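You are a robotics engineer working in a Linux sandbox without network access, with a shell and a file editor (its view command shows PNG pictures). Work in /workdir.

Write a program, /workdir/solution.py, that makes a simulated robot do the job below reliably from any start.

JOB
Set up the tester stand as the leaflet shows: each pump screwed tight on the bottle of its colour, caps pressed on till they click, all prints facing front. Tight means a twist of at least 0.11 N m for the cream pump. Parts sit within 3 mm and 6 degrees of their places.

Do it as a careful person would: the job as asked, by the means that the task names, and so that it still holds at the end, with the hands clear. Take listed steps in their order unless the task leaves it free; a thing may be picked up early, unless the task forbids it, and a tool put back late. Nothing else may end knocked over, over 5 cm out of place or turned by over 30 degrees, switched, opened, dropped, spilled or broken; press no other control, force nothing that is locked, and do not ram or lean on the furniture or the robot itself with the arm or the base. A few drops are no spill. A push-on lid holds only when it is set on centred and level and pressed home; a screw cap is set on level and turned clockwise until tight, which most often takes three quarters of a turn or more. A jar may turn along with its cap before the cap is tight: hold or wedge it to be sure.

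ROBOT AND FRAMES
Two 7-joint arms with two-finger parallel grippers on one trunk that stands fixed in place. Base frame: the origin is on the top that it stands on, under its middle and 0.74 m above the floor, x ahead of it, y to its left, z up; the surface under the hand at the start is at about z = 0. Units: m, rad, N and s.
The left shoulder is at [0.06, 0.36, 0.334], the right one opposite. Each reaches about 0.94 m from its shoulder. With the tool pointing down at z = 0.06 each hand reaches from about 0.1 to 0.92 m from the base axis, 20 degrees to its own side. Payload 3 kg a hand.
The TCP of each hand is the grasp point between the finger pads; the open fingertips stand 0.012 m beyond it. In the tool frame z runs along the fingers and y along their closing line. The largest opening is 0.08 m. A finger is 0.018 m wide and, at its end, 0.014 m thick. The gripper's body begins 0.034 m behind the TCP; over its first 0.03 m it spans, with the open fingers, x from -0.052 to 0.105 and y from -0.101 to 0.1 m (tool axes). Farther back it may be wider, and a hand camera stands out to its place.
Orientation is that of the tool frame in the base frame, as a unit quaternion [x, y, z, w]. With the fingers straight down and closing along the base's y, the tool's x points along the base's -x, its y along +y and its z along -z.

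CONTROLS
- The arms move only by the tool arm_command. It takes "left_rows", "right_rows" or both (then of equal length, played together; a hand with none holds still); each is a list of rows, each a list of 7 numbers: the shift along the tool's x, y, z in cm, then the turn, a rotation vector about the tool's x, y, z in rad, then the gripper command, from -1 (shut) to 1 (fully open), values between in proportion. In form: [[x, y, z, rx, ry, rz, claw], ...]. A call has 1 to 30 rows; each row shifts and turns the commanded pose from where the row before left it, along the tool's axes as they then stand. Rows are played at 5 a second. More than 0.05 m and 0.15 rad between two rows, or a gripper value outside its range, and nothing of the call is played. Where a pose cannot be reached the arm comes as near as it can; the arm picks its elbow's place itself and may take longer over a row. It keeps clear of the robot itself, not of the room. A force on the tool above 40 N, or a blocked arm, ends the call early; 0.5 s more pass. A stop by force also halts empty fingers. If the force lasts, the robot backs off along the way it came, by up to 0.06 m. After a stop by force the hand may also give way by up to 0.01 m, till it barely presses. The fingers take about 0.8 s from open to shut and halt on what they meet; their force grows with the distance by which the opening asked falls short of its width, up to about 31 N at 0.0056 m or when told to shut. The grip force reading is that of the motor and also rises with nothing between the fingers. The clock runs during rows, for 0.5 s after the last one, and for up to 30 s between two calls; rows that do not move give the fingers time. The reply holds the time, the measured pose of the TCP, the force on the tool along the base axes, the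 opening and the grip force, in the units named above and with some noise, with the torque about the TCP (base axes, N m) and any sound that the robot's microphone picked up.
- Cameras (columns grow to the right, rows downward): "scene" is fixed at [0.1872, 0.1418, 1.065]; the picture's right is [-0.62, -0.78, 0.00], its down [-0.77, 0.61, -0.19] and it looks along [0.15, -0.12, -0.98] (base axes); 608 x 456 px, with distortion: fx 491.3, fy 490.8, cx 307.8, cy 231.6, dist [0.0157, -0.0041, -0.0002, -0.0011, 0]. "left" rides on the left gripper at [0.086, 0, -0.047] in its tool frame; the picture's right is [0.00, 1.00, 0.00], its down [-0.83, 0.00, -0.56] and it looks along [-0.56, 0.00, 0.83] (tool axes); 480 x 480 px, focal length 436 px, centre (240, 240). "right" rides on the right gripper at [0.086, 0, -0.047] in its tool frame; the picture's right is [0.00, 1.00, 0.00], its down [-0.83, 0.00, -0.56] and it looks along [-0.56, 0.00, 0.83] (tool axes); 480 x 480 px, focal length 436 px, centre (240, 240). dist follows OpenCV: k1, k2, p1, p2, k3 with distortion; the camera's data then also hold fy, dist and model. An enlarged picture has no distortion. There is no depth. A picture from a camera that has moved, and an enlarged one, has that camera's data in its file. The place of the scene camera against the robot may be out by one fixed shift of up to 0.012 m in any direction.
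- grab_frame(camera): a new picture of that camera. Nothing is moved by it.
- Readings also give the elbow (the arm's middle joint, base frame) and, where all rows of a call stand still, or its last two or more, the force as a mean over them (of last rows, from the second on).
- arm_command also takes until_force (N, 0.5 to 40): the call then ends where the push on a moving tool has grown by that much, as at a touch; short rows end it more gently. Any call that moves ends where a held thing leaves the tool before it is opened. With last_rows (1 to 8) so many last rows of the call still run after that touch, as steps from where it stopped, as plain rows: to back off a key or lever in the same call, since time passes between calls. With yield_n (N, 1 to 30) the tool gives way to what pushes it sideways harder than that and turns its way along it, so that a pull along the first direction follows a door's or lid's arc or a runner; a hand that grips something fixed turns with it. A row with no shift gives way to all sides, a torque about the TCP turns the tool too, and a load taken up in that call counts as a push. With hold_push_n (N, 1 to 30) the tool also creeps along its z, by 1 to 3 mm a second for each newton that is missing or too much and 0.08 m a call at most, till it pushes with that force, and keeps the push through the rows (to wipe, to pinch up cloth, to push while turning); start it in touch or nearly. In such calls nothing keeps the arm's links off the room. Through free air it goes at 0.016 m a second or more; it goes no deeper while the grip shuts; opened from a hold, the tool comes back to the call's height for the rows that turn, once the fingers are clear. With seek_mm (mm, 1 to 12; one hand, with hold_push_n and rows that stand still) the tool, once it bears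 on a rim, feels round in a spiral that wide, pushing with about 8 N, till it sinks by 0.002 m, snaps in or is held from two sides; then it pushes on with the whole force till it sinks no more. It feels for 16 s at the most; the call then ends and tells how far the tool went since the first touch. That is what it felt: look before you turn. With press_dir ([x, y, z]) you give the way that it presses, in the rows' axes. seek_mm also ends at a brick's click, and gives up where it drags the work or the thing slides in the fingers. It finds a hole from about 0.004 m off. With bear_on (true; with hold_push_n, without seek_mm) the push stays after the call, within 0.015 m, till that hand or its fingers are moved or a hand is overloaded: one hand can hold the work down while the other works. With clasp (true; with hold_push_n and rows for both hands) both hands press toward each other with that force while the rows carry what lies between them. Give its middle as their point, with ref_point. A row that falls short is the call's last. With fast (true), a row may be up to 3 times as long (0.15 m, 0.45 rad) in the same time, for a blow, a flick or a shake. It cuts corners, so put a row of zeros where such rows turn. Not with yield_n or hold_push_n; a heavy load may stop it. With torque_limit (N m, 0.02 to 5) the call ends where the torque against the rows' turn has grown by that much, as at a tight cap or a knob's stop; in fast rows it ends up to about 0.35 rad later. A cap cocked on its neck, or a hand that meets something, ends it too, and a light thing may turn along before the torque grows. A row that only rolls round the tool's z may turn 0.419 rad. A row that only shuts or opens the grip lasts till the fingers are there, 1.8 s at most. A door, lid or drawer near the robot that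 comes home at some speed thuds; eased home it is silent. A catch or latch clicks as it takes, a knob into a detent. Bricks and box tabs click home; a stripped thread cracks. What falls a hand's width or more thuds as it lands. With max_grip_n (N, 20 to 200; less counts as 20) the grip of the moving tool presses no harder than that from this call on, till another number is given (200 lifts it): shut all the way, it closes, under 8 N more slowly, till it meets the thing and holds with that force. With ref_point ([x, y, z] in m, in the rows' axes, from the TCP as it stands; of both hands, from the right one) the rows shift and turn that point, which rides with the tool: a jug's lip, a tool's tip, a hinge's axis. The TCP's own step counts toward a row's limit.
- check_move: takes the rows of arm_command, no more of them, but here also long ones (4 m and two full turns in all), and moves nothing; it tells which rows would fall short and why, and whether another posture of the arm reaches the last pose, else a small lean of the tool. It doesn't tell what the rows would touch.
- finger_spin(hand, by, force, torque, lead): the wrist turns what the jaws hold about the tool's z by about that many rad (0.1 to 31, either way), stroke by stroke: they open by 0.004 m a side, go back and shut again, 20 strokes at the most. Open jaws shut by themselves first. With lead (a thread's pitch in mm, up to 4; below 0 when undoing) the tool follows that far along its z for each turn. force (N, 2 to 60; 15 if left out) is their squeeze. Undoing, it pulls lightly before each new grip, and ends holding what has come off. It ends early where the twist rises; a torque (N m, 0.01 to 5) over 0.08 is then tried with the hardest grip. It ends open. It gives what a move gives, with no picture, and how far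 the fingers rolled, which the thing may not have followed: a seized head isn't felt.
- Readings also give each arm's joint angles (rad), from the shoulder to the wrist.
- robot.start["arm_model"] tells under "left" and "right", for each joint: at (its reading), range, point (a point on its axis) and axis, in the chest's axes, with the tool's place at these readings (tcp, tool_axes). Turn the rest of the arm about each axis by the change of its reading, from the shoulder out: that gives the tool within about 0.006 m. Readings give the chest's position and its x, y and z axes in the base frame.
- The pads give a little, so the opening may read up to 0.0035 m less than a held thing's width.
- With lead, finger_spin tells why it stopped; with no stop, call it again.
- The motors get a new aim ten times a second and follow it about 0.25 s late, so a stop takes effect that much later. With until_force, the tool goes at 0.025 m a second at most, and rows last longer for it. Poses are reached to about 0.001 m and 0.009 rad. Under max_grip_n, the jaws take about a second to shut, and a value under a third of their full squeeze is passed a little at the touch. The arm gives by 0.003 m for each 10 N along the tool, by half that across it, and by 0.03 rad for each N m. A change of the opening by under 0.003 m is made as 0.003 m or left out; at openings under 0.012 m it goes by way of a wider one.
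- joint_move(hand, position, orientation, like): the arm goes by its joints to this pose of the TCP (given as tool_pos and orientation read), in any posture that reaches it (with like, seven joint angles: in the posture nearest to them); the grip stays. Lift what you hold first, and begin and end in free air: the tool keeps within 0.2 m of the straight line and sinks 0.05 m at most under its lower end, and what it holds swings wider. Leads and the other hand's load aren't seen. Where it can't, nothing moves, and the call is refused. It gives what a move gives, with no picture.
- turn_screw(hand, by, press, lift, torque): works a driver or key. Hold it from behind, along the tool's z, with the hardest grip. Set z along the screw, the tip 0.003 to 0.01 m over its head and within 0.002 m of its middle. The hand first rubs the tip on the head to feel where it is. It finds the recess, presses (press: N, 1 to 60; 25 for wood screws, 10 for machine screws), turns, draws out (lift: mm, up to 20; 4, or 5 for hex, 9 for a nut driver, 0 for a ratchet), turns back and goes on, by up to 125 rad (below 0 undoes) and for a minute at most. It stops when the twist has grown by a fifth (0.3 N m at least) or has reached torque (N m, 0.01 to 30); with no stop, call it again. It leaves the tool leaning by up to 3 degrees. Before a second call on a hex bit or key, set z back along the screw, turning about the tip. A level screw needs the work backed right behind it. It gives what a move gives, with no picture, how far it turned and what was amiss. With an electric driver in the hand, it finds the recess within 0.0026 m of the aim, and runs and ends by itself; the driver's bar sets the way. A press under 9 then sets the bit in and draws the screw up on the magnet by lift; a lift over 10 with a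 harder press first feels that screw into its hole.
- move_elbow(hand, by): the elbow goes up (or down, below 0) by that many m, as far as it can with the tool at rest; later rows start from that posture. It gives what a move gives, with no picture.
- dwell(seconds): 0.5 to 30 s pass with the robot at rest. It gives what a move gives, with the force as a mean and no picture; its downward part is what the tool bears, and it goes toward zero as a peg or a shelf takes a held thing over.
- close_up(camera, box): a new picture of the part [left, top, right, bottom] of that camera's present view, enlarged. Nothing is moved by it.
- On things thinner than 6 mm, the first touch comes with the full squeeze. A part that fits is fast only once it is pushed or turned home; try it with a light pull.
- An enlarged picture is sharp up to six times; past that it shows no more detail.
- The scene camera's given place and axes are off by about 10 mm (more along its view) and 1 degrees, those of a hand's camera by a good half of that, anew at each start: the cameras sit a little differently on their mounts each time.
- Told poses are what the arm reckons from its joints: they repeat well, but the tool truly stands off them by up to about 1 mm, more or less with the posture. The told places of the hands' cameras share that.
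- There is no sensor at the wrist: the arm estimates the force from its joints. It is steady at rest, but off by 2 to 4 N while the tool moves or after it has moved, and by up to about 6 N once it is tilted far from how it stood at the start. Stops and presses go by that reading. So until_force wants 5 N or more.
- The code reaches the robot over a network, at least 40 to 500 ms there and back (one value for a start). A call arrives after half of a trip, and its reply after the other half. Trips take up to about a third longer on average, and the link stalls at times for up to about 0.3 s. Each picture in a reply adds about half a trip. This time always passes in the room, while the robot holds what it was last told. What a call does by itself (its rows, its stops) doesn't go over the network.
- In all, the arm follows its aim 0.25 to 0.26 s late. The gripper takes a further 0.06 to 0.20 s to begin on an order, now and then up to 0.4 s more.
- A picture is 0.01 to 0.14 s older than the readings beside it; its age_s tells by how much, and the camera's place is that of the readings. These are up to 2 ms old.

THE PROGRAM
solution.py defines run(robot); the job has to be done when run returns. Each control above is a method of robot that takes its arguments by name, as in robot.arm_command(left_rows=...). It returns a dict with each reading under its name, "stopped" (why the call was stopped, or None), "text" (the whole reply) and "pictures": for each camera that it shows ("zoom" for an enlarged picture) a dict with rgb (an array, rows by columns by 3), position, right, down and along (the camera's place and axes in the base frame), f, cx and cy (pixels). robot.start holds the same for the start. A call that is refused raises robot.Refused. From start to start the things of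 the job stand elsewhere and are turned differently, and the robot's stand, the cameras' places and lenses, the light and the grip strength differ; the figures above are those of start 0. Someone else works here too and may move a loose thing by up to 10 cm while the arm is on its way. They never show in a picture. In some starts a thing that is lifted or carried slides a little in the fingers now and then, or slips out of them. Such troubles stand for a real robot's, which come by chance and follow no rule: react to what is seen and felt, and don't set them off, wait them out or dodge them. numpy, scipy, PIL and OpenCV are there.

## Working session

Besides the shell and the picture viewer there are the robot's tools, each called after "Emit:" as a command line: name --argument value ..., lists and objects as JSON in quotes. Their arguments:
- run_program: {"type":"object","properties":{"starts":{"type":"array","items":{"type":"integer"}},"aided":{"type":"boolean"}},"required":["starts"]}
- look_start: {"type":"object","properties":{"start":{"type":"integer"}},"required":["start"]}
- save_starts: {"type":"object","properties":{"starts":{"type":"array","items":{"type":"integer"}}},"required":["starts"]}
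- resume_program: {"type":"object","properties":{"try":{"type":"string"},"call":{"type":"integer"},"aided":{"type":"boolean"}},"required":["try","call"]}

Start 0 reads:
time: 0.0
left_tool_pos: [0.57, 0.3781, 0.3492]
left_orientation: [0.0, 1.0, 0.0, 0.0]
left_contact_force: [0.0, 0.0, 0.0]
left_torque: [0.0, 0.0, 0.0]
left_gripper_width: 0.0799
left_grasp_force: 0.0
left_joint angles: [-0.049, -0.124, 0.014, 2.168, 0.002, 1.098, -0.037]
left_elbow: [0.103, 0.361, 0.6582]
right_tool_pos: [0.4822, -0.0546, 0.2529]
right_orientation: [0.0, 1.0, 0.0, 0.0]
right_contact_force: [0.0, 0.0, 0.0]
right_torque: [0.0, 0.0, 0.0]
right_gripper_width: 0.0799
right_grasp_force: 0.1
right_joint angles: [0.539, 0.019, 0.087, 2.264, -0.003, 0.859, 0.628]
right_elbow: [0.132, -0.3091, 0.6482]
chest position: [0.0002, -0.0, 0.334]
chest axes: [[1.0, 0.0, 0.0], [0.0, 1.0, 0.0], [0.0, 0.0, 1.0]]
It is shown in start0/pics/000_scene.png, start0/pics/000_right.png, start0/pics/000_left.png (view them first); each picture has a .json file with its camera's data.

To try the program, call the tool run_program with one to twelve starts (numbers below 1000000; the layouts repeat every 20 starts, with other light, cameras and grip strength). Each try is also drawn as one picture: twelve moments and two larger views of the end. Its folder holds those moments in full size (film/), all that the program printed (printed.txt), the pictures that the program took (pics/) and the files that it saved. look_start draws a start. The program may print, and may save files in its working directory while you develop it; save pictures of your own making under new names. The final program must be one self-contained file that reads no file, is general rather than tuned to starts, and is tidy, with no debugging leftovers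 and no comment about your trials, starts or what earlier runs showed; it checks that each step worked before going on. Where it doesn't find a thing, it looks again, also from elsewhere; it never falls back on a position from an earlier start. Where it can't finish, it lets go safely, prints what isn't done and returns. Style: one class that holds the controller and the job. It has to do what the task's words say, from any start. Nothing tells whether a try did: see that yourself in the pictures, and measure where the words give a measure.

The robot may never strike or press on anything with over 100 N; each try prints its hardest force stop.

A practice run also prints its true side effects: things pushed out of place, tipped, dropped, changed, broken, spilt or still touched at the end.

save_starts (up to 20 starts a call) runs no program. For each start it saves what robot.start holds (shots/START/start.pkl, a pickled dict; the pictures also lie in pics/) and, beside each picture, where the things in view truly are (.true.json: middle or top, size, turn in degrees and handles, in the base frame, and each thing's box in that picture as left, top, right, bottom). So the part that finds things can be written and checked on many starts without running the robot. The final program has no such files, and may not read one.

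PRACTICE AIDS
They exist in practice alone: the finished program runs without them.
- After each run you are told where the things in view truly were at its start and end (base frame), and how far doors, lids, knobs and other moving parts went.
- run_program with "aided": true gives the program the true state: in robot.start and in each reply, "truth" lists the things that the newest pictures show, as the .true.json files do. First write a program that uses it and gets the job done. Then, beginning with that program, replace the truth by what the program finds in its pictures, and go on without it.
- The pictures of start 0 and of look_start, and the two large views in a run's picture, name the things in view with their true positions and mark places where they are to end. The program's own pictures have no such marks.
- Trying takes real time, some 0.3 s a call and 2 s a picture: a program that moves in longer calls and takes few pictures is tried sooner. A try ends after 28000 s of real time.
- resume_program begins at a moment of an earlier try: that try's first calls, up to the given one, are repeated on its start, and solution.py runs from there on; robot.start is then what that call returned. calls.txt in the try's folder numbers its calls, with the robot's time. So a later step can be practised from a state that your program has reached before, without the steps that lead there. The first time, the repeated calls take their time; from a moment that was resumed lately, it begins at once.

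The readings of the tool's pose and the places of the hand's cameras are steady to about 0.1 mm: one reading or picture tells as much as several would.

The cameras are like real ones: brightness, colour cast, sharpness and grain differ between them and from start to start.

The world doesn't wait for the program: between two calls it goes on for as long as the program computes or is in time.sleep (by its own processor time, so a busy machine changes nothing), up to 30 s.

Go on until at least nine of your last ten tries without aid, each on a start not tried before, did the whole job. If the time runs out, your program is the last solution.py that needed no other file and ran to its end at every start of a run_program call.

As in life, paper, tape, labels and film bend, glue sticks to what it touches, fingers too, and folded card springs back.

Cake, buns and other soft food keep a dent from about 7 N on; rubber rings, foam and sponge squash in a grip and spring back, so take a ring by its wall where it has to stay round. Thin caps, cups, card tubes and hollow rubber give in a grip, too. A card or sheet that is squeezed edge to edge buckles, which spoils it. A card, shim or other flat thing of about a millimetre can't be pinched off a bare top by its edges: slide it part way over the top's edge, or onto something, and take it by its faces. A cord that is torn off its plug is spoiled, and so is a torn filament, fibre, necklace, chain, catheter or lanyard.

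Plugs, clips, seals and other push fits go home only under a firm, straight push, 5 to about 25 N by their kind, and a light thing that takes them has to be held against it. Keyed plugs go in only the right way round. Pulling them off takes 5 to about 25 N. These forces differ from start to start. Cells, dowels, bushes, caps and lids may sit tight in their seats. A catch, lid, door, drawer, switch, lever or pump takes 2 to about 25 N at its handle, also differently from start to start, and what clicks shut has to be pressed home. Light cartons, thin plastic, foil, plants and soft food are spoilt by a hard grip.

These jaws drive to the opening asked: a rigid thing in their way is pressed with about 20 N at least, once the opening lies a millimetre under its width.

```bash
cd /workdir; ls -laR . | head -50; for f in start0/pics/*.json; do echo $f; cat $f; echo; done; nproc; free -g; python3 -V
```

```text
.:
total 16
drwxr-xr-x  4 agent agent 4096 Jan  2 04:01 .
drwxr-xr-x 22 root  root  4096 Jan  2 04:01 ..
drwxr-xr-x  2 agent agent 4096 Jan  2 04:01 pics
drwxr-xr-x  3 agent agent 4096 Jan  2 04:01 start0

./pics:
total 8
drwxr-xr-x 2 agent agent 4096 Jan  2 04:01 .
drwxr-xr-x 4 agent agent 4096 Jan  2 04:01 ..

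./start0:
total 12
drwxr-xr-x 3 agent agent 4096 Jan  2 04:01 .
drwxr-xr-x 4 agent agent 4096 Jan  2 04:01 ..
drwxr-xr-x 2 agent agent 4096 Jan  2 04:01 pics

./start0/pics:
total 1040
drwxr-xr-x 2 agent agent   4096 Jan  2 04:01 .
drwxr-xr-x 3 agent agent   4096 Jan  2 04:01 ..
-rw-r--r-- 1 agent agent    196 Jan  1  1970 000_left.json
-rw-r--r-- 1 agent agent 246545 Jan  1  1970 000_left.png
-rw-r--r-- 1 agent agent    198 Jan  1  1970 000_right.json
-rw-r--r-- 1 agent agent 308483 Jan  1  1970 000_right.png
-rw-r--r-- 1 agent agent    278 Jan  1  1970 000_scene.json
-rw-r--r-- 1 agent agent 479458 Jan  1  1970 000_scene.png
start0/pics/000_left.json
{"position": [0.485, 0.3772, 0.3952], "right": [-0.0005, 1.0, -0.0006], "down": [0.8272, 0.0008, 0.5618], "along": [0.5618, -0.0003, -0.8272], "f": 435.9, "cx": 240.0, "cy": 240.0, "age_s": 0.021}
start0/pics/000_right.json
{"position": [0.3966, -0.0544, 0.2995], "right": [-0.0008, 1.0, -0.0008], "down": [0.8268, 0.0011, 0.5625], "along": [0.5625, -0.0003, -0.8268], "f": 435.9, "cx": 240.0, "cy": 240.0, "age_s": 0.033}
start0/pics/000_scene.json
{"position": [0.1872, 0.1418, 1.065], "right": [-0.6237, -0.7816, 0.0], "down": [-0.7676, 0.6125, -0.1885], "along": [0.1473, -0.1175, -0.9821], "f": 491.3, "cx": 307.8, "cy": 231.6, "fy": 490.8, "dist": [0.0157, -0.0041, -0.0002, -0.0011, 0], "model": "radial", "age_s": 0.079}
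2
               total        used        free      shared  buff/cache   available
Mem:               3           0           3           0           0           3
Swap:              0           0           0
Python 3.13.15
```

View /workdir/start0/pics/000_scene.png

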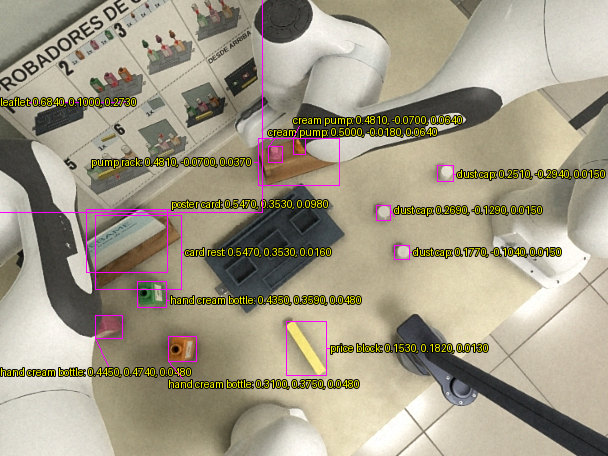

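View /workdir/start0/pics/000_right.png

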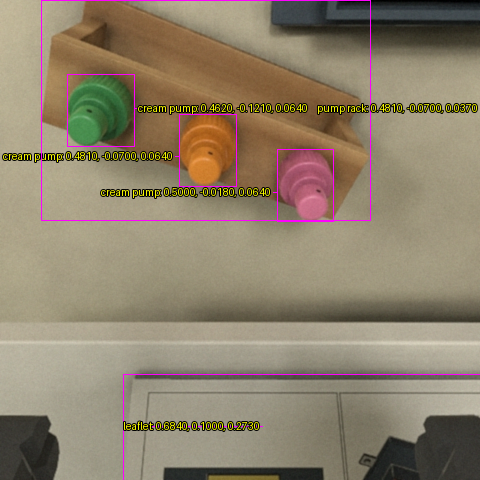

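View /workdir/start0/pics/000_left.png

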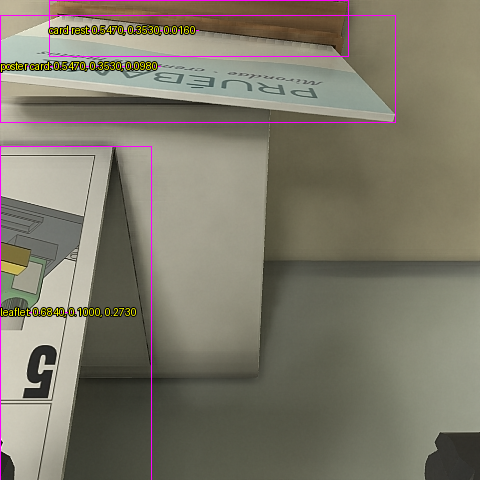

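Emit:
save_starts --starts '[0,1,2,3,4,5,6,7,8,9,10,11,12,13,14,15,16,17,18,19]'

```text
shots/0: start.pkl, pics/000_scene.true.json, pics/000_right.true.json, pics/000_left.true.json
shots/1: start.pkl, pics/000_scene.true.json, pics/000_right.true.json, pics/000_left.true.json
shots/2: start.pkl, pics/000_scene.true.json, pics/000_right.true.json, pics/000_left.true.json
shots/3: start.pkl, pics/000_scene.true.json, pics/000_right.true.json, pics/000_left.true.json
shots/4: start.pkl, pics/000_scene.true.json, pics/000_right.true.json, pics/000_left.true.json
shots/5: start.pkl, pics/000_scene.true.json, pics/000_right.true.json, pics/000_left.true.json
shots/6: start.pkl, pics/000_scene.true.json, pics/000_right.true.json, pics/000_left.true.json
shots/7: start.pkl, pics/000_scene.true.json, pics/000_right.true.json, pics/000_left.true.json
shots/8: start.pkl, pics/000_scene.true.json, pics/000_right.true.json, pics/000_left.true.json
shots/9: start.pkl, pics/000_scene.true.json, pics/000_right.true.json, pics/000_left.true.json
shots/10: start.pkl, pics/000_scene.true.json, pics/000_right.true.json, pics/000_left.true.json
shots/11: start.pkl, pics/000_scene.true.json, pics/000_right.true.json, pics/000_left.true.json
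shots/12: start.pkl, pics/000_scene.true.json, pics/000_right.true.json, pics/000_left.true.json
shots/13: start.pkl, pics/000_scene.true.json, pics/000_right.true.json, pics/000_left.true.json
shots/14: start.pkl, pics/000_scene.true.json, pics/000_right.true.json, pics/000_left.true.json
shots/15: start.pkl, pics/000_scene.true.json, pics/000_right.true.json, pics/000_left.true.json
shots/16: start.pkl, pics/000_scene.true.json, pics/000_right.true.json, pics/000_left.true.json
shots/17: start.pkl, pics/000_scene.true.json, pics/000_right.true.json, pics/000_left.true.json
shots/18: start.pkl, pics/000_scene.true.json, pics/000_right.true.json, pics/000_left.true.json
shots/19: start.pkl, pics/000_scene.true.json, pics/000_right.true.json, pics/000_left.true.json
```

Emit:
look_start --start 1

```text
time: 0.0
left_tool_pos: [0.5505, -0.1006, 0.287]
left_orientation: [0.0, 1.0, 0.0, -0.001]
left_contact_force: [0.0, 0.0, 0.0]
left_torque: [0.0, 0.0, 0.0]
left_gripper_width: 0.0801
left_grasp_force: 0.0
left_joint angles: [0.728, 0.419, 0.03, 1.609, -0.014, 1.115, 0.763]
left_elbow: [0.211, 0.2219, 0.5892]
right_tool_pos: [0.3807, -0.4512, 0.2582]
right_orientation: [0.003, 1.0, 0.004, 0.0]
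right_contact_force: [0.0, 0.0, 0.0]
right_torque: [0.0, 0.0, 0.0]
right_gripper_width: 0.0801
right_grasp_force: 0.0
right_joint angles: [-0.333, -0.581, 0.058, 2.833, 0.049, 0.89, -0.309]
right_elbow: [-0.037, -0.3208, 0.643]
chest position: [0.0001, 0.0001, 0.3341]
chest axes: [[1.0, -0.0002, 0.0], [0.0002, 1.0, 0.0], [0.0, 0.0, 1.0]]
pictures: runs/002_start1/pics/000_scene.png, runs/002_start1/pics/000_right.png, runs/002_start1/pics/000_left.png
```

```bash
cd /workdir; ls . shots/0 shots/0/pics runs runs/*; for f in shots/0/pics/*.true.json; do echo $f; cat $f; echo; done; python3 -c "
import pickle
d=pickle.load(open('shots/0/start.pkl','rb'))
for k,v in d.items():
    if k=='pictures':
        for c,p in v.items(): print(c,{a:(b if a!='rgb' else b.shape) for a,b in p.items()})
    else: print(k,':',v)
"
```

```text
.:
pics
runs
shots
start0

runs:
002_start1

runs/002_start1:
pics

shots/0:
pics
start.pkl

shots/0/pics:
000_left.json
000_left.png
000_left.true.json
000_right.json
000_right.png
000_right.true.json
000_scene.json
000_scene.png
000_scene.true.json
shots/0/pics/000_left.true.json
{"time_s": 0.0, "things": [{"name": "hand cream bottle", "centre": [0.435, 0.359, 0.048], "size": [0.044, 0.032, 0.095], "yaw": -31.0, "tilt": 0, "foot_top_z": [0.0, 0.095]}, {"name": "hand cream bottle", "centre": [0.445, 0.474, 0.048], "size": [0.044, 0.032, 0.095], "yaw": -103.0, "tilt": 0, "foot_top_z": [0.0, 0.095]}, {"name": "hand cream bottle", "centre": [0.31, 0.375, 0.048], "size": [0.044, 0.032, 0.095], "yaw": -45.0, "tilt": 0, "foot_top_z": [0.0, 0.095]}, {"name": "poster card", "centre": [0.547, 0.353, 0.098], "size": [0.2, 0.004, 0.18], "yaw": -96.0, "tilt": 0, "foot_top_z": [0.008, 0.188], "box": [0, 15, 395, 122]}, {"name": "price block", "centre": [0.153,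 0.182, 0.013], "size": [0.12, 0.02, 0.026], "yaw": -5.0, "tilt": 0, "foot_top_z": [0.0, 0.026]}, {"name": "cream pump", "centre": [0.462, -0.121, 0.064], "size": [0.028, 0.028, 0.1], "yaw": -111.0, "tilt": 0, "foot_top_z": [0.014, 0.114]}, {"name": "dust cap", "centre": [0.177, -0.104, 0.015], "size": [0.027, 0.027, 0.029], "yaw": -109.0, "tilt": 0, "foot_top_z": [0.0, 0.029]}, {"name": "cream pump", "centre": [0.5, -0.018, 0.064], "size": [0.028, 0.028, 0.1], "yaw": -111.0, "tilt": 0, "foot_top_z": [0.014, 0.114]}, {"name": "dust cap", "centre": [0.269, -0.129, 0.015], "size": [0.027, 0.027, 0.029], "yaw": -70.0, "tilt": 0, "foot_top_z": [0.0, 0.029]}, {"name": "cream pump", "centre": [0.481, -0.07, 0.064], "size": [0.028, 0.028, 0.1], "yaw": -111.0, "tilt": 0, "foot_top_z": [0.014, 0.114]}, {"name": "dust cap", "centre": [0.251, -0.294, 0.015], "size": [0.027, 0.027, 0.029], "yaw": -144.0, "tilt": 0, "foot_top_z": [0.0, 0.029]}, {"name": "pump rack", "centre": [0.481, -0.07, 0.037], "size": [0.18, 0.07, 0.074], "yaw": -111.0, "tilt": 0, "foot_top_z": [0.0, 0.074]}, {"name": "leaflet", "centre": [0.684, 0.1, 0.273], "size": [0.42, 0.193, 0.265], "yaw": -90.0, "tilt": 0, "foot_top_z": [0.14, 0.405], "box": [0, 146, 151, 480]}, {"name": "card rest", "centre": [0.547, 0.353, 0.016], "size": [0.22, 0.06, 0.032], "yaw": -96.0, "tilt": 0, "foot_top_z": [0.0, 0.032], "box": [49, 0, 348, 56]}]}
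shots/0/pics/000_right.true.json
{"time_s": 0.0, "things": [{"name": "hand cream bottle", "centre": [0.435, 0.359, 0.048], "size": [0.044, 0.032, 0.095], "yaw": -31.0, "tilt": 0, "foot_top_z": [0.0, 0.095]}, {"name": "hand cream bottle", "centre": [0.445, 0.474, 0.048], "size": [0.044, 0.032, 0.095], "yaw": -103.0, "tilt": 0, "foot_top_z": [0.0, 0.095]}, {"name": "hand cream bottle", "centre": [0.31, 0.375, 0.048], "size": [0.044, 0.032, 0.095], "yaw": -45.0, "tilt": 0, "foot_top_z": [0.0, 0.095]}, {"name": "poster card", "centre": [0.547, 0.353, 0.098], "size": [0.2, 0.004, 0.18], "yaw": -96.0, "tilt": 0, "foot_top_z": [0.008, 0.188]}, {"name": "price block", "centre": [0.153, 0.182, 0.013], "size": [0.12, 0.02, 0.026], "yaw": -5.0, "tilt": 0, "foot_top_z": [0.0, 0.026]}, {"name": "cream pump", "centre": [0.462, -0.121, 0.064], "size": [0.028, 0.028, 0.1], "yaw": -111.0, "tilt": 0, "foot_top_z": [0.014, 0.114], "box": [67, 74, 134, 146]}, {"name": "dust cap", "centre": [0.177, -0.104, 0.015], "size": [0.027, 0.027, 0.029], "yaw": -109.0, "tilt": 0, "foot_top_z": [0.0, 0.029]}, {"name": "cream pump", "centre": [0.5, -0.018, 0.064], "size": [0.028, 0.028, 0.1], "yaw": -111.0, "tilt": 0, "foot_top_z": [0.014, 0.114], "box": [277, 149, 333, 221]}, {"name": "dust cap", "centre": [0.269, -0.129, 0.015], "size": [0.027, 0.027, 0.029], "yaw": -70.0, "tilt": 0, "foot_top_z": [0.0, 0.029]}, {"name": "cream pump", "centre": [0.481, -0.07, 0.064], "size": [0.028, 0.028, 0.1], "yaw": -111.0, "tilt": 0, "foot_top_z": [0.014, 0.114], "box": [179, 114, 236, 186]}, {"name": "dust cap", "centre": [0.251, -0.294, 0.015], "size": [0.027, 0.027, 0.029], "yaw": -144.0, "tilt": 0, "foot_top_z": [0.0, 0.029]}, {"name": "pump rack", "centre": [0.481, -0.07, 0.037], "size": [0.18, 0.07, 0.074],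 "yaw": -111.0, "tilt": 0, "foot_top_z": [0.0, 0.074], "box": [41, 0, 370, 220]}, {"name": "leaflet", "centre": [0.684, 0.1, 0.273], "size": [0.42, 0.193, 0.265], "yaw": -90.0, "tilt": 0, "foot_top_z": [0.14, 0.405], "box": [123, 374, 480, 480]}, {"name": "card rest", "centre": [0.547, 0.353, 0.016], "size": [0.22, 0.06, 0.032], "yaw": -96.0, "tilt": 0, "foot_top_z": [0.0, 0.032]}]}
shots/0/pics/000_scene.true.json
{"time_s": 0.0, "things": [{"name": "hand cream bottle", "centre": [0.435, 0.359, 0.048], "size": [0.044, 0.032, 0.095], "yaw": -31.0, "tilt": 0, "foot_top_z": [0.0, 0.095], "box": [137, 281, 166, 307]}, {"name": "hand cream bottle", "centre": [0.445, 0.474, 0.048], "size": [0.044, 0.032, 0.095], "yaw": -103.0, "tilt": 0, "foot_top_z": [0.0, 0.095], "box": [95, 315, 122, 338]}, {"name": "hand cream bottle", "centre": [0.31, 0.375, 0.048], "size": [0.044, 0.032, 0.095], "yaw": -45.0, "tilt": 0, "foot_top_z": [0.0, 0.095], "box": [168, 336, 196, 361]}, {"name": "poster card", "centre": [0.547, 0.353, 0.098], "size": [0.2, 0.004, 0.18], "yaw": -96.0, "tilt": 0, "foot_top_z": [0.008, 0.188], "box": [86, 209, 167, 272]}, {"name": "price block", "centre": [0.153, 0.182, 0.013], "size": [0.12, 0.02, 0.026], "yaw": -5.0, "tilt": 0, "foot_top_z": [0.0, 0.026], "box": [286, 321, 326, 375]}, {"name": "cream pump", "centre": [0.462, -0.121, 0.064], "size": [0.028, 0.028, 0.1], "yaw": -111.0, "tilt": 0, "foot_top_z": [0.014, 0.114]}, {"name": "dust cap", "centre": [0.177, -0.104, 0.015], "size": [0.027, 0.027, 0.029], "yaw": -109.0, "tilt": 0, "foot_top_z": [0.0, 0.029], "box": [394, 245, 409, 259]}, {"name": "cream pump", "centre": [0.5, -0.018, 0.064], "size": [0.028, 0.028, 0.1], "yaw": -111.0, "tilt": 0, "foot_top_z": [0.014, 0.114], "box": [268, 146, 282, 162]}, {"name":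 "dust cap", "centre": [0.269, -0.129, 0.015], "size": [0.027, 0.027, 0.029], "yaw": -70.0, "tilt": 0, "foot_top_z": [0.0, 0.029], "box": [376, 205, 390, 220]}, {"name": "cream pump", "centre": [0.481, -0.07, 0.064], "size": [0.028, 0.028, 0.1], "yaw": -111.0, "tilt": 0, "foot_top_z": [0.014, 0.114], "box": [293, 138, 305, 154]}, {"name": "dust cap", "centre": [0.251, -0.294, 0.015], "size": [0.027, 0.027, 0.029], "yaw": -144.0, "tilt": 0, "foot_top_z": [0.0, 0.029], "box": [437, 165, 453, 181]}, {"name": "pump rack", "centre": [0.481, -0.07, 0.037], "size": [0.18, 0.07, 0.074], "yaw": -111.0, "tilt": 0, "foot_top_z": [0.0, 0.074], "box": [258, 138, 339, 185]}, {"name": "leaflet", "centre": [0.684, 0.1, 0.273], "size": [0.42, 0.193, 0.265], "yaw": -90.0, "tilt": 0, "foot_top_z": [0.14, 0.405], "box": [-6, -3, 262, 212]}, {"name": "card rest", "centre": [0.547, 0.353, 0.016], "size": [0.22, 0.06, 0.032], "yaw": -96.0, "tilt": 0, "foot_top_z": [0.0, 0.032], "box": [95, 215, 181, 289]}]}
stopped : None
text : time: 0.0
left_tool_pos: [0.57, 0.3781, 0.3492]
left_orientation: [0.0, 1.0, 0.0, 0.0]
left_contact_force: [0.0, 0.0, 0.0]
left_torque: [0.0, 0.0, 0.0]
left_gripper_width: 0.0799
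left_grasp_force: 0.0
left_joint angles: [-0.049, -0.124, 0.014, 2.168, 0.002, 1.098, -0.037]
left_elbow: [0.103, 0.361, 0.6582]
right_tool_pos: [0.4822, -0.0546, 0.2529]
right_orientation: [0.0, 1.0, 0.0, 0.0]
right_contact_force: [0.0, 0.0, 0.0]
right_torque: [0.0, 0.0, 0.0]
right_gripper_width: 0.0799
right_grasp_force: 0.1
right_joint angles: [0.539, 0.019, 0.087, 2.264, -0.003, 0.859, 0.628]
right_elbow: [0.132, -0.3091, 0.6482]
chest position: [0.0002, -0.0, 0.334]
chest axes: [[1.0, 0.0, 0.0], [0.0, 1.0, 0.0], [0.0, 0.0, 1.0]]
time : 0.0
left_tool_pos : [0.57, 0.3781, 0.3492]
left_orientation : [0.0, 1.0, 0.0, 0.0]
left_contact_force : [0.0, 0.0, 0.0]
left_torque : [0.0, 0.0, 0.0]
left_gripper_width : 0.0799
left_grasp_force : 0.0
left_joint angles : [-0.049, -0.124, 0.014, 2.168, 0.002, 1.098, -0.037]
left_elbow : [0.103, 0.361, 0.6582]
right_tool_pos : [0.4822, -0.0546, 0.2529]
right_orientation : [0.0, 1.0, 0.0, 0.0]
right_contact_force : [0.0, 0.0, 0.0]
right_torque : [0.0, 0.0, 0.0]
right_gripper_width : 0.0799
right_grasp_force : 0.1
right_joint angles : [0.539, 0.019, 0.087, 2.264, -0.003, 0.859, 0.628]
right_elbow : [0.132, -0.3091, 0.6482]
chest position : [0.0002, -0.0, 0.334]
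chest axes : [[1.0, 0.0, 0.0], [0.0, 1.0, 0.0], [0.0, 0.0, 1.0]]
scene {'position': array([0.1872, 0.1418, 1.065 ]), 'right': array([-0.6237, -0.7816,  0.    ]), 'down': array([-0.7676,  0.6125, -0.1885]), 'along': array([ 0.1473, -0.1175, -0.9821]), 'f': 491.3, 'cx': 307.8, 'cy': 231.6, 'fy': 490.8, 'dist': array([ 0.0157, -0.0041, -0.0002, -0.0011,  0.    ]), 'model': 'radial', 'age_s': 0.079, 'rgb': (456, 608, 3)}
right {'position': array([ 0.3966, -0.0544,  0.2995]), 'right': array([-8.e-04,  1.e+00, -8.e-04]), 'down': array([0.8268, 0.0011, 0.5625]), 'along': array([ 5.625e-01, -3.000e-04, -8.268e-01]), 'f': 435.9, 'cx': 240.0, 'cy': 240.0, 'age_s': 0.033, 'rgb': (480, 480, 3)}
left {'position': array([0.485 , 0.3772, 0.3952]), 'right': array([-5.e-04,  1.e+00, -6.e-04]), 'down': array([8.272e-01, 8.000e-04, 5.618e-01]), 'along': array([ 5.618e-01, -3.000e-04, -8.272e-01]), 'f': 435.9, 'cx': 240.0, 'cy': 240.0, 'age_s': 0.021, 'rgb': (480, 480, 3)}
arm_model : {'left': {'at': [-0.04904, -0.12357, 0.01326, 2.1677, 0.00209, 1.09746, -0.03648], 'range': [[-2.86234, 2.86234], [-1.72788, 1.72788], [-2.86234, 2.86234], [0.10472, 3.03687], [-2.86234, 2.86234], [-0.57596, 3.12414], [-3.64774, 2.07694]], 'point': [[0.06, 0.36, 0.0], [0.06, 0.36, 0.0], [0.0211, 0.3581, 0.3136], [0.1029, 0.361, 0.3238], [0.4821, 0.3748, 0.2222], [0.4821, 0.3748, 0.2222], [0.57, 0.378, 0.1152]], 'axis': [[0.0, 0.0, -1.0], [-0.0491, 0.9988, 0.0], [0.1231, 0.0061, -0.9924], [-0.0359, 0.9994, 0.0016], [-0.8895, -0.0327, 0.4558], [-0.0368, 0.9993, -0.0002], [-0.0002, 0.0002, 1.0]], 'slides': [False, False, False, False, False, False, False], 'tcp': [0.57, 0.378, 0.0152], 'tool_axes': [[-1.0, -0.0003, -0.0002], [-0.0003, 1.0, -0.0002], [0.0002, -0.0002, -1.0]]}, 'right': {'at': [0.53931, 0.01885, 0.08744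, 2.26387, -0.00297, 0.85835, 0.62832], 'range': [[-2.86234, 2.86234], [-1.72788, 1.72788], [-2.86234, 2.86234], [0.10472, 3.03687], [-2.86234, 2.86234], [-0.57596, 3.12414], [-3.64774, 2.07694]], 'point': [[0.06, -0.36, 0.0], [0.06, -0.36, 0.0], [0.0651, -0.3569, 0.316], [0.1319, -0.3086, 0.3144], [0.4109, -0.1062, 0.126], [0.4109, -0.1062, 0.126], [0.4821, -0.0545, 0.0191]], 'axis': [[0.0, 0.0, 1.0], [-0.5135, 0.8581, 0.0], [0.0162, 0.0097, 0.9998], [-0.5865, 0.81, 0.0017], [0.6126, 0.4449, -0.6533], [-0.5881, 0.8088, -0.0006], [0.0008, -0.0002, -1.0]], 'slides': [False, False, False, False, False, False, False], 'tcp': [0.4822, -0.0545, -0.0809], 'tool_axes': [[-1.0, -0.0004, -0.0008], [-0.0004, 1.0, -0.0002], [0.0008, -0.0002, -1.0]]}}
```

View /workdir/runs/002_start1/pics/000_scene.png

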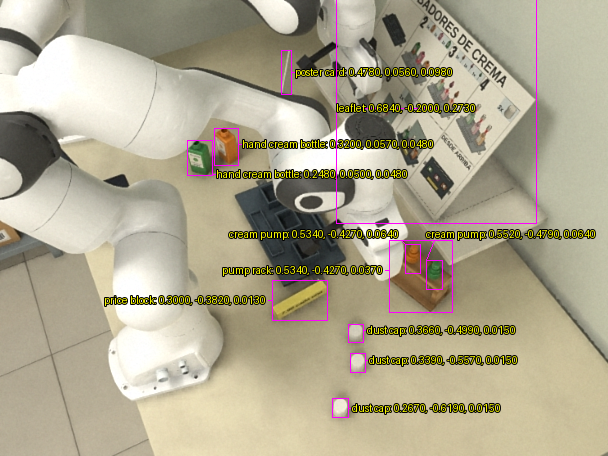

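```bash
cd /workdir; cat > survey.py <<'E'
import pickle,json,numpy as np
from PIL import Image
for s in range(20):
    d=pickle.load(open(f'shots/{s}/start.pkl','rb'))
    t=json.load(open(f'shots/{s}/pics/000_scene.true.json'))['things']
    p=d['pictures']['scene']
    print(s,'cam',p['position'],p['along'],p['f'],p['rgb'].shape,'L',d['left_tool_pos'],'R',d['right_tool_pos'], d['chest position'], d['chest axes'][0])
    by={}
    for x in t: by.setdefault(x['name'],[]).append((x['centre'][0],x['centre'][1],int(x['yaw'])))
    print('   ',' | '.join(f"{k.split()[-1]}:"+' '.join(str(a).replace(' ','') for a in v) for k,v in by.items()))
    if s==0: sz={x['name']:(x['size'],x['foot_top_z']) for x in t}
    for x in t:
        if sz.get(x['name'])!=(x['size'],x['foot_top_z']): print('    DIFF',x)
for k in range(5):
    im=Image.new('RGB',(608*2,456*2))
    for i in range(4):
        d=pickle.load(open(f'shots/{k*4+i}/start.pkl','rb'))
        im.paste(Image.fromarray(d['pictures']['scene']['rgb']),(608*(i%2),456*(i//2)))
    im.save(f'pics/survey{k}.png')
E
python3 survey.py
```

```text
0 cam [0.1872 0.1418 1.065 ] [ 0.1473 -0.1175 -0.9821] 491.3 (456, 608, 3) L [0.57, 0.3781, 0.3492] R [0.4822, -0.0546, 0.2529] [0.0002, -0.0, 0.334] [1.0, 0.0, 0.0]
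    bottle:(0.435,0.359,-31) (0.445,0.474,-103) (0.31,0.375,-45) | card:(0.547,0.353,-96) | block:(0.153,0.182,-5) | pump:(0.462,-0.121,-111) (0.5,-0.018,-111) (0.481,-0.07,-111) | cap:(0.177,-0.104,-109) (0.269,-0.129,-70) (0.251,-0.294,-144) | rack:(0.481,-0.07,-111) | leaflet:(0.684,0.1,-90) | rest:(0.547,0.353,-96)
1 cam [ 0.0527 -0.9389  1.1485] [ 0.2539  0.5052 -0.8248] 613.2 (456, 608, 3) L [0.5505, -0.1006, 0.287] R [0.3807, -0.4512, 0.2582] [0.0001, 0.0001, 0.3341] [1.0, -0.0002, 0.0]
    bottle:(0.248,0.05,-46) (0.32,0.057,-74) | card:(0.478,0.056,-122) | block:(0.3,-0.382,6) | pump:(0.552,-0.479,-71) (0.516,-0.375,-71) (0.534,-0.427,-71) | cap:(0.366,-0.499,-60) (0.339,-0.557,-98) (0.267,-0.619,138) | leaflet:(0.684,-0.2,-90) | rack:(0.534,-0.427,-71) | rest:(0.478,0.056,-122)
2 cam [0.0651 0.5386 1.3909] [ 0.1308 -0.2367 -0.9627] 590.5 (456, 608, 3) L [0.4299, 0.5082, 0.2584] R [0.5573, 0.1026, 0.282] [-0.0001, 0.0, 0.3339] [1.0, -0.0002, 0.0]
    bottle:(0.246,0.535,-61) (0.394,0.555,-104) (0.382,0.423,-73) | card:(0.49,0.538,-97) | block:(0.229,0.102,117) | pump:(0.386,-0.195,-116) (0.435,-0.097,-116) (0.411,-0.146,-116) | cap:(0.415,0.024,-126) (0.158,-0.039,-60) (0.231,-0.04,3) | leaflet:(0.684,0.2,-90) | rest:(0.49,0.538,-97) | rack:(0.411,-0.146,-116)
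3 cam [-0.1535 -0.3014  0.6566] [ 0.6207  0.5127 -0.5932] 508.3 (456, 608, 3) L [0.4981, 0.4719, 0.3388] R [0.5575, 0.0481, 0.3218] [0.0002, -0.0, 0.334] [1.0, -0.0002, 0.0]
    bottle:(0.45,0.506,-73) (0.208,0.6,-14) (0.355,0.432,-34) | card:(0.524,0.437,-91) | block:(0.093,0.089,-21) | pump:(0.487,-0.112,-81) (0.47,-0.004,-81) (0.478,-0.058,-81) | cap:(0.347,-0.036,171) (0.339,-0.083,-102) (0.214,-0.049,159) | leaflet:(0.684,0.2,-90) | rack:(0.478,-0.058,-81) | rest:(0.524,0.437,-91)
4 cam [ 0.6945 -0.7132  0.8165] [-0.3557  0.5254 -0.7729] 466.3 (456, 608, 3) L [0.5557, -0.0629, 0.3444] R [0.3887, -0.479, 0.2975] [-0.0, 0.0001, 0.3338] [1.0, 0.0004, 0.0]
    bottle:(0.112,-0.035,89) (0.03,0.09,-36) (0.205,-0.093,-28) | card:(0.271,0.135,-71) | block:(0.378,-0.418,171) | pump:(0.705,-0.307,-43) (0.624,-0.232,-43) (0.664,-0.269,-43) | cap:(0.617,-0.362,-10) (0.521,-0.492,174) (0.677,-0.402,-82) | leaflet:(0.625,0.059,-45) | rack:(0.664,-0.269,-43)
5 cam [-0.0623  0.2832  0.8512] [ 0.4095 -0.4694 -0.7823] 472.8 (456, 608, 3) L [0.6445, -0.0049, 0.3365] R [0.4302, -0.4818, 0.2735] [0.0001, 0.0, 0.334] [1.0, 0.0, 0.0]
    bottle:(0.303,0.21,-76) (0.23,0.182,-6) (0.369,0.155,147) | card:(0.54,0.097,-79) | block:(0.253,0.066,-106) | pump:(0.379,-0.477,-104) (0.406,-0.37,-104) (0.393,-0.424,-104) | cap:(0.268,-0.32,-69) (0.276,-0.369,-101) (0.265,-0.437,-120) | leaflet:(0.683,-0.113,-91) | rack:(0.393,-0.424,-104) | rest:(0.54,0.097,-79)
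6 cam [0.0277 0.7896 0.6458] [ 0.4352 -0.6785 -0.5918] 470.5 (456, 608, 3) L [0.5517, 0.3837, 0.2562] R [0.5305, -0.1786, 0.2783] [-0.0, 0.0, 0.334] [1.0, 0.0, 0.0]
    bottle:(0.382,0.346,-66) (0.307,0.5,-35) (0.317,0.292,-13) | card:(0.535,0.245,-101) | pump:(0.414,-0.284,-123) (0.473,-0.191,-123) (0.444,-0.237,-123) | cap:(0.303,-0.194,-68) (0.28,-0.13,-108) (0.222,-0.216,130) | rack:(0.444,-0.237,-123) | leaflet:(0.684,0.05,-90) | rest:(0.535,0.245,-101)
7 cam [ 0.5525 -0.925   1.191 ] [-0.1207  0.5439 -0.8305] 609.8 (456, 608, 3) L [0.5742, -0.068, 0.3489] R [0.3789, -0.5507, 0.3049] [0.0, 0.0, 0.3339] [1.0, 0.0004, 0.0]
    bottle:(0.234,0.086,-50) (0.141,0.121,-76) | card:(0.325,0.156,-52) | block:(0.456,-0.03,-21) | pump:(0.676,-0.393,-72) (0.643,-0.288,-72) (0.659,-0.34,-72) | cap:(0.424,-0.374,-84) (0.432,-0.462,-6) (0.571,-0.536,-25) | leaflet:(0.604,0.073,-45) | rack:(0.659,-0.34,-72)
8 cam [ 0.6149 -0.7657  0.7951] [-0.2651  0.5861 -0.7657] 430.6 (456, 608, 3) L [0.53, -0.0445, 0.3389] R [0.3557, -0.5493, 0.2798] [0.0001, -0.0, 0.3339] [1.0, 0.0004, 0.0]
    bottle:(0.161,-0.121,-43) (0.147,0.118,-58) (0.226,-0.058,-85) | card:(0.373,0.06,-53) | block:(0.36,-0.376,-133) | pump:(0.645,-0.321,-71) (0.609,-0.217,-71) (0.627,-0.269,-71) | cap:(0.474,-0.346,-80) (0.454,-0.464,-20) (0.591,-0.508,179) | leaflet:(0.625,0.059,-45) | rest:(0.373,0.06,-53) | rack:(0.627,-0.269,-71)
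9 cam [ 0.5768 -0.7906  1.1723] [-0.1993  0.5126 -0.8352] 583.3 (456, 608, 3) L [0.6016, -0.0253, 0.3526] R [0.3801, -0.4943, 0.3141] [0.0, 0.0, 0.334] [1.0, 0.0004, 0.0]
    bottle:(0.07,0.128,119) (-0.038,0.16,-78) (0.08,-0.09,145) | card:(0.213,0.187,-28) | block:(0.451,-0.023,136) | pump:(0.603,-0.277,-11) (0.495,-0.256,-11) (0.549,-0.267,-11) | cap:(0.387,-0.286,-65) (0.416,-0.366,-40) (0.49,-0.46,-42) | leaflet:(0.554,0.13,-45) | rack:(0.549,-0.267,-11)
10 cam [0.0649 0.8729 0.66  ] [ 0.363  -0.7141 -0.5986] 473.2 (456, 608, 3) L [0.5248, 0.4523, 0.3463] R [0.6182, -0.1355, 0.3062] [-0.0001, 0.0001, 0.334] [1.0, 0.0, 0.0]
    bottle:(0.281,0.424,-59) (0.206,0.507,95) (0.314,0.357,-84) | card:(0.436,0.374,-123) | block:(0.475,0.159,-89) | pump:(0.553,-0.186,-55) (0.49,-0.096,-55) (0.522,-0.141,-55) | cap:(0.275,-0.089,-97) (0.22,-0.209,-47) (0.3,-0.235,-118) | leaflet:(0.681,0.102,-90) | rack:(0.522,-0.141,-55) | rest:(0.436,0.374,-123)
11 cam [-0.133   0.789   0.7803] [ 0.5286 -0.5013 -0.685 ] 471.6 (456, 608, 3) L [0.4202, 0.5514, 0.358] R [0.4788, 0.0777, 0.262] [-0.0001, -0.0001, 0.334] [1.0, -0.0002, 0.0]
    bottle:(0.251,0.534,-96) (0.275,0.677,-32) (0.315,0.425,-37) | card:(0.425,0.55,-73) | block:(0.427,0.379,-179) | pump:(0.51,-0.103,-84) (0.498,0.006,-84) (0.504,-0.048,-84) | cap:(0.416,-0.144,-8) | leaflet:(0.684,0.2,-90) | rack:(0.504,-0.048,-84) | rest:(0.425,0.55,-73)
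12 cam [ 0.0166 -0.1684  1.0481] [ 0.3235  0.1224 -0.9383] 613.2 (456, 608, 3) L [0.5845, -0.0665, 0.3032] R [0.4122, -0.506, 0.3302] [0.0002, 0.0002, 0.3341] [1.0, 0.0, 0.0]
    bottle:(0.212,0.134,-42) (0.418,0.338,-104) (0.282,0.06,-146) | card:(0.508,0.208,-78) | block:(0.208,-0.055,89) | pump:(0.464,-0.403,-97) (0.477,-0.294,-97) (0.47,-0.349,-97) | cap:(0.261,-0.313,-89) (0.212,-0.318,-100) (0.359,-0.426,-113) | leaflet:(0.684,-0.1,-90) | rack:(0.47,-0.349,-97) | rest:(0.508,0.208,-78)
13 cam [ 0.3078 -1.1724  0.9088] [ 0.0978  0.7883 -0.6074] 613.2 (456, 608, 3) L [0.5259, -0.0134, 0.2593] R [0.4115, -0.5032, 0.2565] [-0.0001, -0.0002, 0.3341] [1.0, 0.0004, 0.0]
    bottle:(0.165,-0.14,11) (0.076,0.063,164) (0.219,-0.085,146) | card:(0.211,0.081,-46) | block:(0.34,-0.31,110) | pump:(0.658,-0.375,-69) (0.619,-0.272,-69) (0.638,-0.324,-69) | cap:(0.456,-0.459,-24) (0.497,-0.406,-67) (0.567,-0.438,-30) | leaflet:(0.638,0.047,-46) | rack:(0.638,-0.324,-69) | rest:(0.211,0.081,-46)
14 cam [ 0.0938 -0.1031  1.1423] [ 0.2323  0.1483 -0.9613] 529.1 (456, 608, 3) L [0.4843, 0.036, 0.2501] R [0.4902, -0.4198, 0.3504] [-0.0002, -0.0, 0.3339] [1.0, 0.0, 0.0]
    bottle:(0.362,0.34,-80) (0.193,0.108,-46) | card:(0.552,0.27,-84) | block:(0.17,-0.117,90) | pump:(0.491,-0.315,-121) (0.548,-0.221,-121) (0.52,-0.268,-121) | cap:(0.384,-0.302,72) (0.341,-0.191,-79) (0.318,-0.339,-81) | leaflet:(0.684,0.0,-90) | rest:(0.554,0.27,-84) | rack:(0.52,-0.268,-121)
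15 cam [-0.1487  0.2694  0.7367] [ 0.5985 -0.4559 -0.6587] 506.3 (456, 608, 3) L [0.597, -0.102, 0.2569] R [0.3967, -0.5388, 0.3226] [-0.0001, -0.0002, 0.334] [1.0, 0.0, 0.0]
    bottle:(0.288,0.102,-28) (0.309,0.178,-136) (0.33,0.042,5) | card:(0.491,0.105,-53) | block:(0.256,-0.054,-91) | pump:(0.368,-0.543,-118) (0.42,-0.446,-118) (0.394,-0.495,-118) | cap:(0.277,-0.415,-77) (0.284,-0.47,-71) (0.27,-0.565,-101) | leaflet:(0.68,-0.197,-89) | rack:(0.394,-0.495,-118) | rest:(0.491,0.105,-53)
16 cam [-0.0406 -0.0081  1.0123] [ 0.3761 -0.1443 -0.9153] 463.7 (456, 608, 3) L [0.6148, -0.0434, 0.2595] R [0.5001, -0.4484, 0.2588] [-0.0002, -0.0001, 0.3342] [1.0, 0.0, 0.0]
    bottle:(0.335,0.219,-81) (0.423,0.322,-2) (0.289,0.092,-20) | card:(0.498,0.175,-60) | block:(0.102,0.116,-67) | pump:(0.481,-0.379,-121) (0.538,-0.285,-121) (0.509,-0.332,-121) | cap:(0.2,-0.317,-67) (0.392,-0.427,-89) (0.365,-0.493,84) | leaflet:(0.683,-0.062,-90) | rack:(0.509,-0.332,-121) | rest:(0.498,0.175,-60)
17 cam [ 0.1261 -0.0213  1.0791] [ 0.2299 -0.0912 -0.9689] 492.6 (456, 608, 3) L [0.4853, -0.0015, 0.2913] R [0.4499, -0.4368, 0.3106] [-0.0, -0.0001, 0.3339] [1.0, 0.0, 0.0]
    bottle:(0.347,0.095,21) | card:(0.521,0.092,-96) | block:(0.162,0.134,-170) | pump:(0.387,-0.402,-123) (0.447,-0.309,-123) (0.417,-0.356,-123) | cap:(0.198,-0.227,-124) (0.28,-0.371,-115) (0.305,-0.511,-121) | leaflet:(0.687,-0.059,-90) | rack:(0.417,-0.356,-123) | rest:(0.521,0.092,-96)
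18 cam [0.0207 0.2536 0.8453] [ 0.3611 -0.4669 -0.8072] 422.5 (456, 608, 3) L [0.5958, -0.0305, 0.2737] R [0.4234, -0.5053, 0.3267] [0.0, 0.0001, 0.3339] [1.0, 0.0, 0.0]
    bottle:(0.196,0.038,-87) (0.33,0.129,173) (0.272,0.014,-39) | block:(0.245,-0.137,105) | pump:(0.53,-0.515,-69) (0.491,-0.413,-69) (0.51,-0.464,-69) | cap:(0.336,-0.419,-101) (0.338,-0.552,-76) (0.238,-0.578,-82) | leaflet:(0.684,-0.2,-90) | rack:(0.51,-0.464,-69)
19 cam [-0.0538 -0.0303  1.0135] [ 0.3262  0.0685 -0.9428] 434.7 (456, 608, 3) L [0.5525, 0.0929, 0.3389] R [0.4659, -0.2475, 0.2854] [-0.0, 0.0001, 0.334] [1.0, -0.0002, 0.0]
    bottle:(0.209,0.321,-67) (0.377,0.407,-162) (0.246,0.051,101) | card:(0.479,0.248,-71) | block:(0.149,0.119,107) | pump:(0.436,-0.375,-85) (0.427,-0.266,-85) (0.432,-0.321,-85) | cap:(0.191,-0.237,-109) (0.283,-0.221,110) (0.32,-0.303,110) | leaflet:(0.678,-0.007,-90) | rack:(0.432,-0.321,-85) | rest:(0.479,0.248,-71)
```

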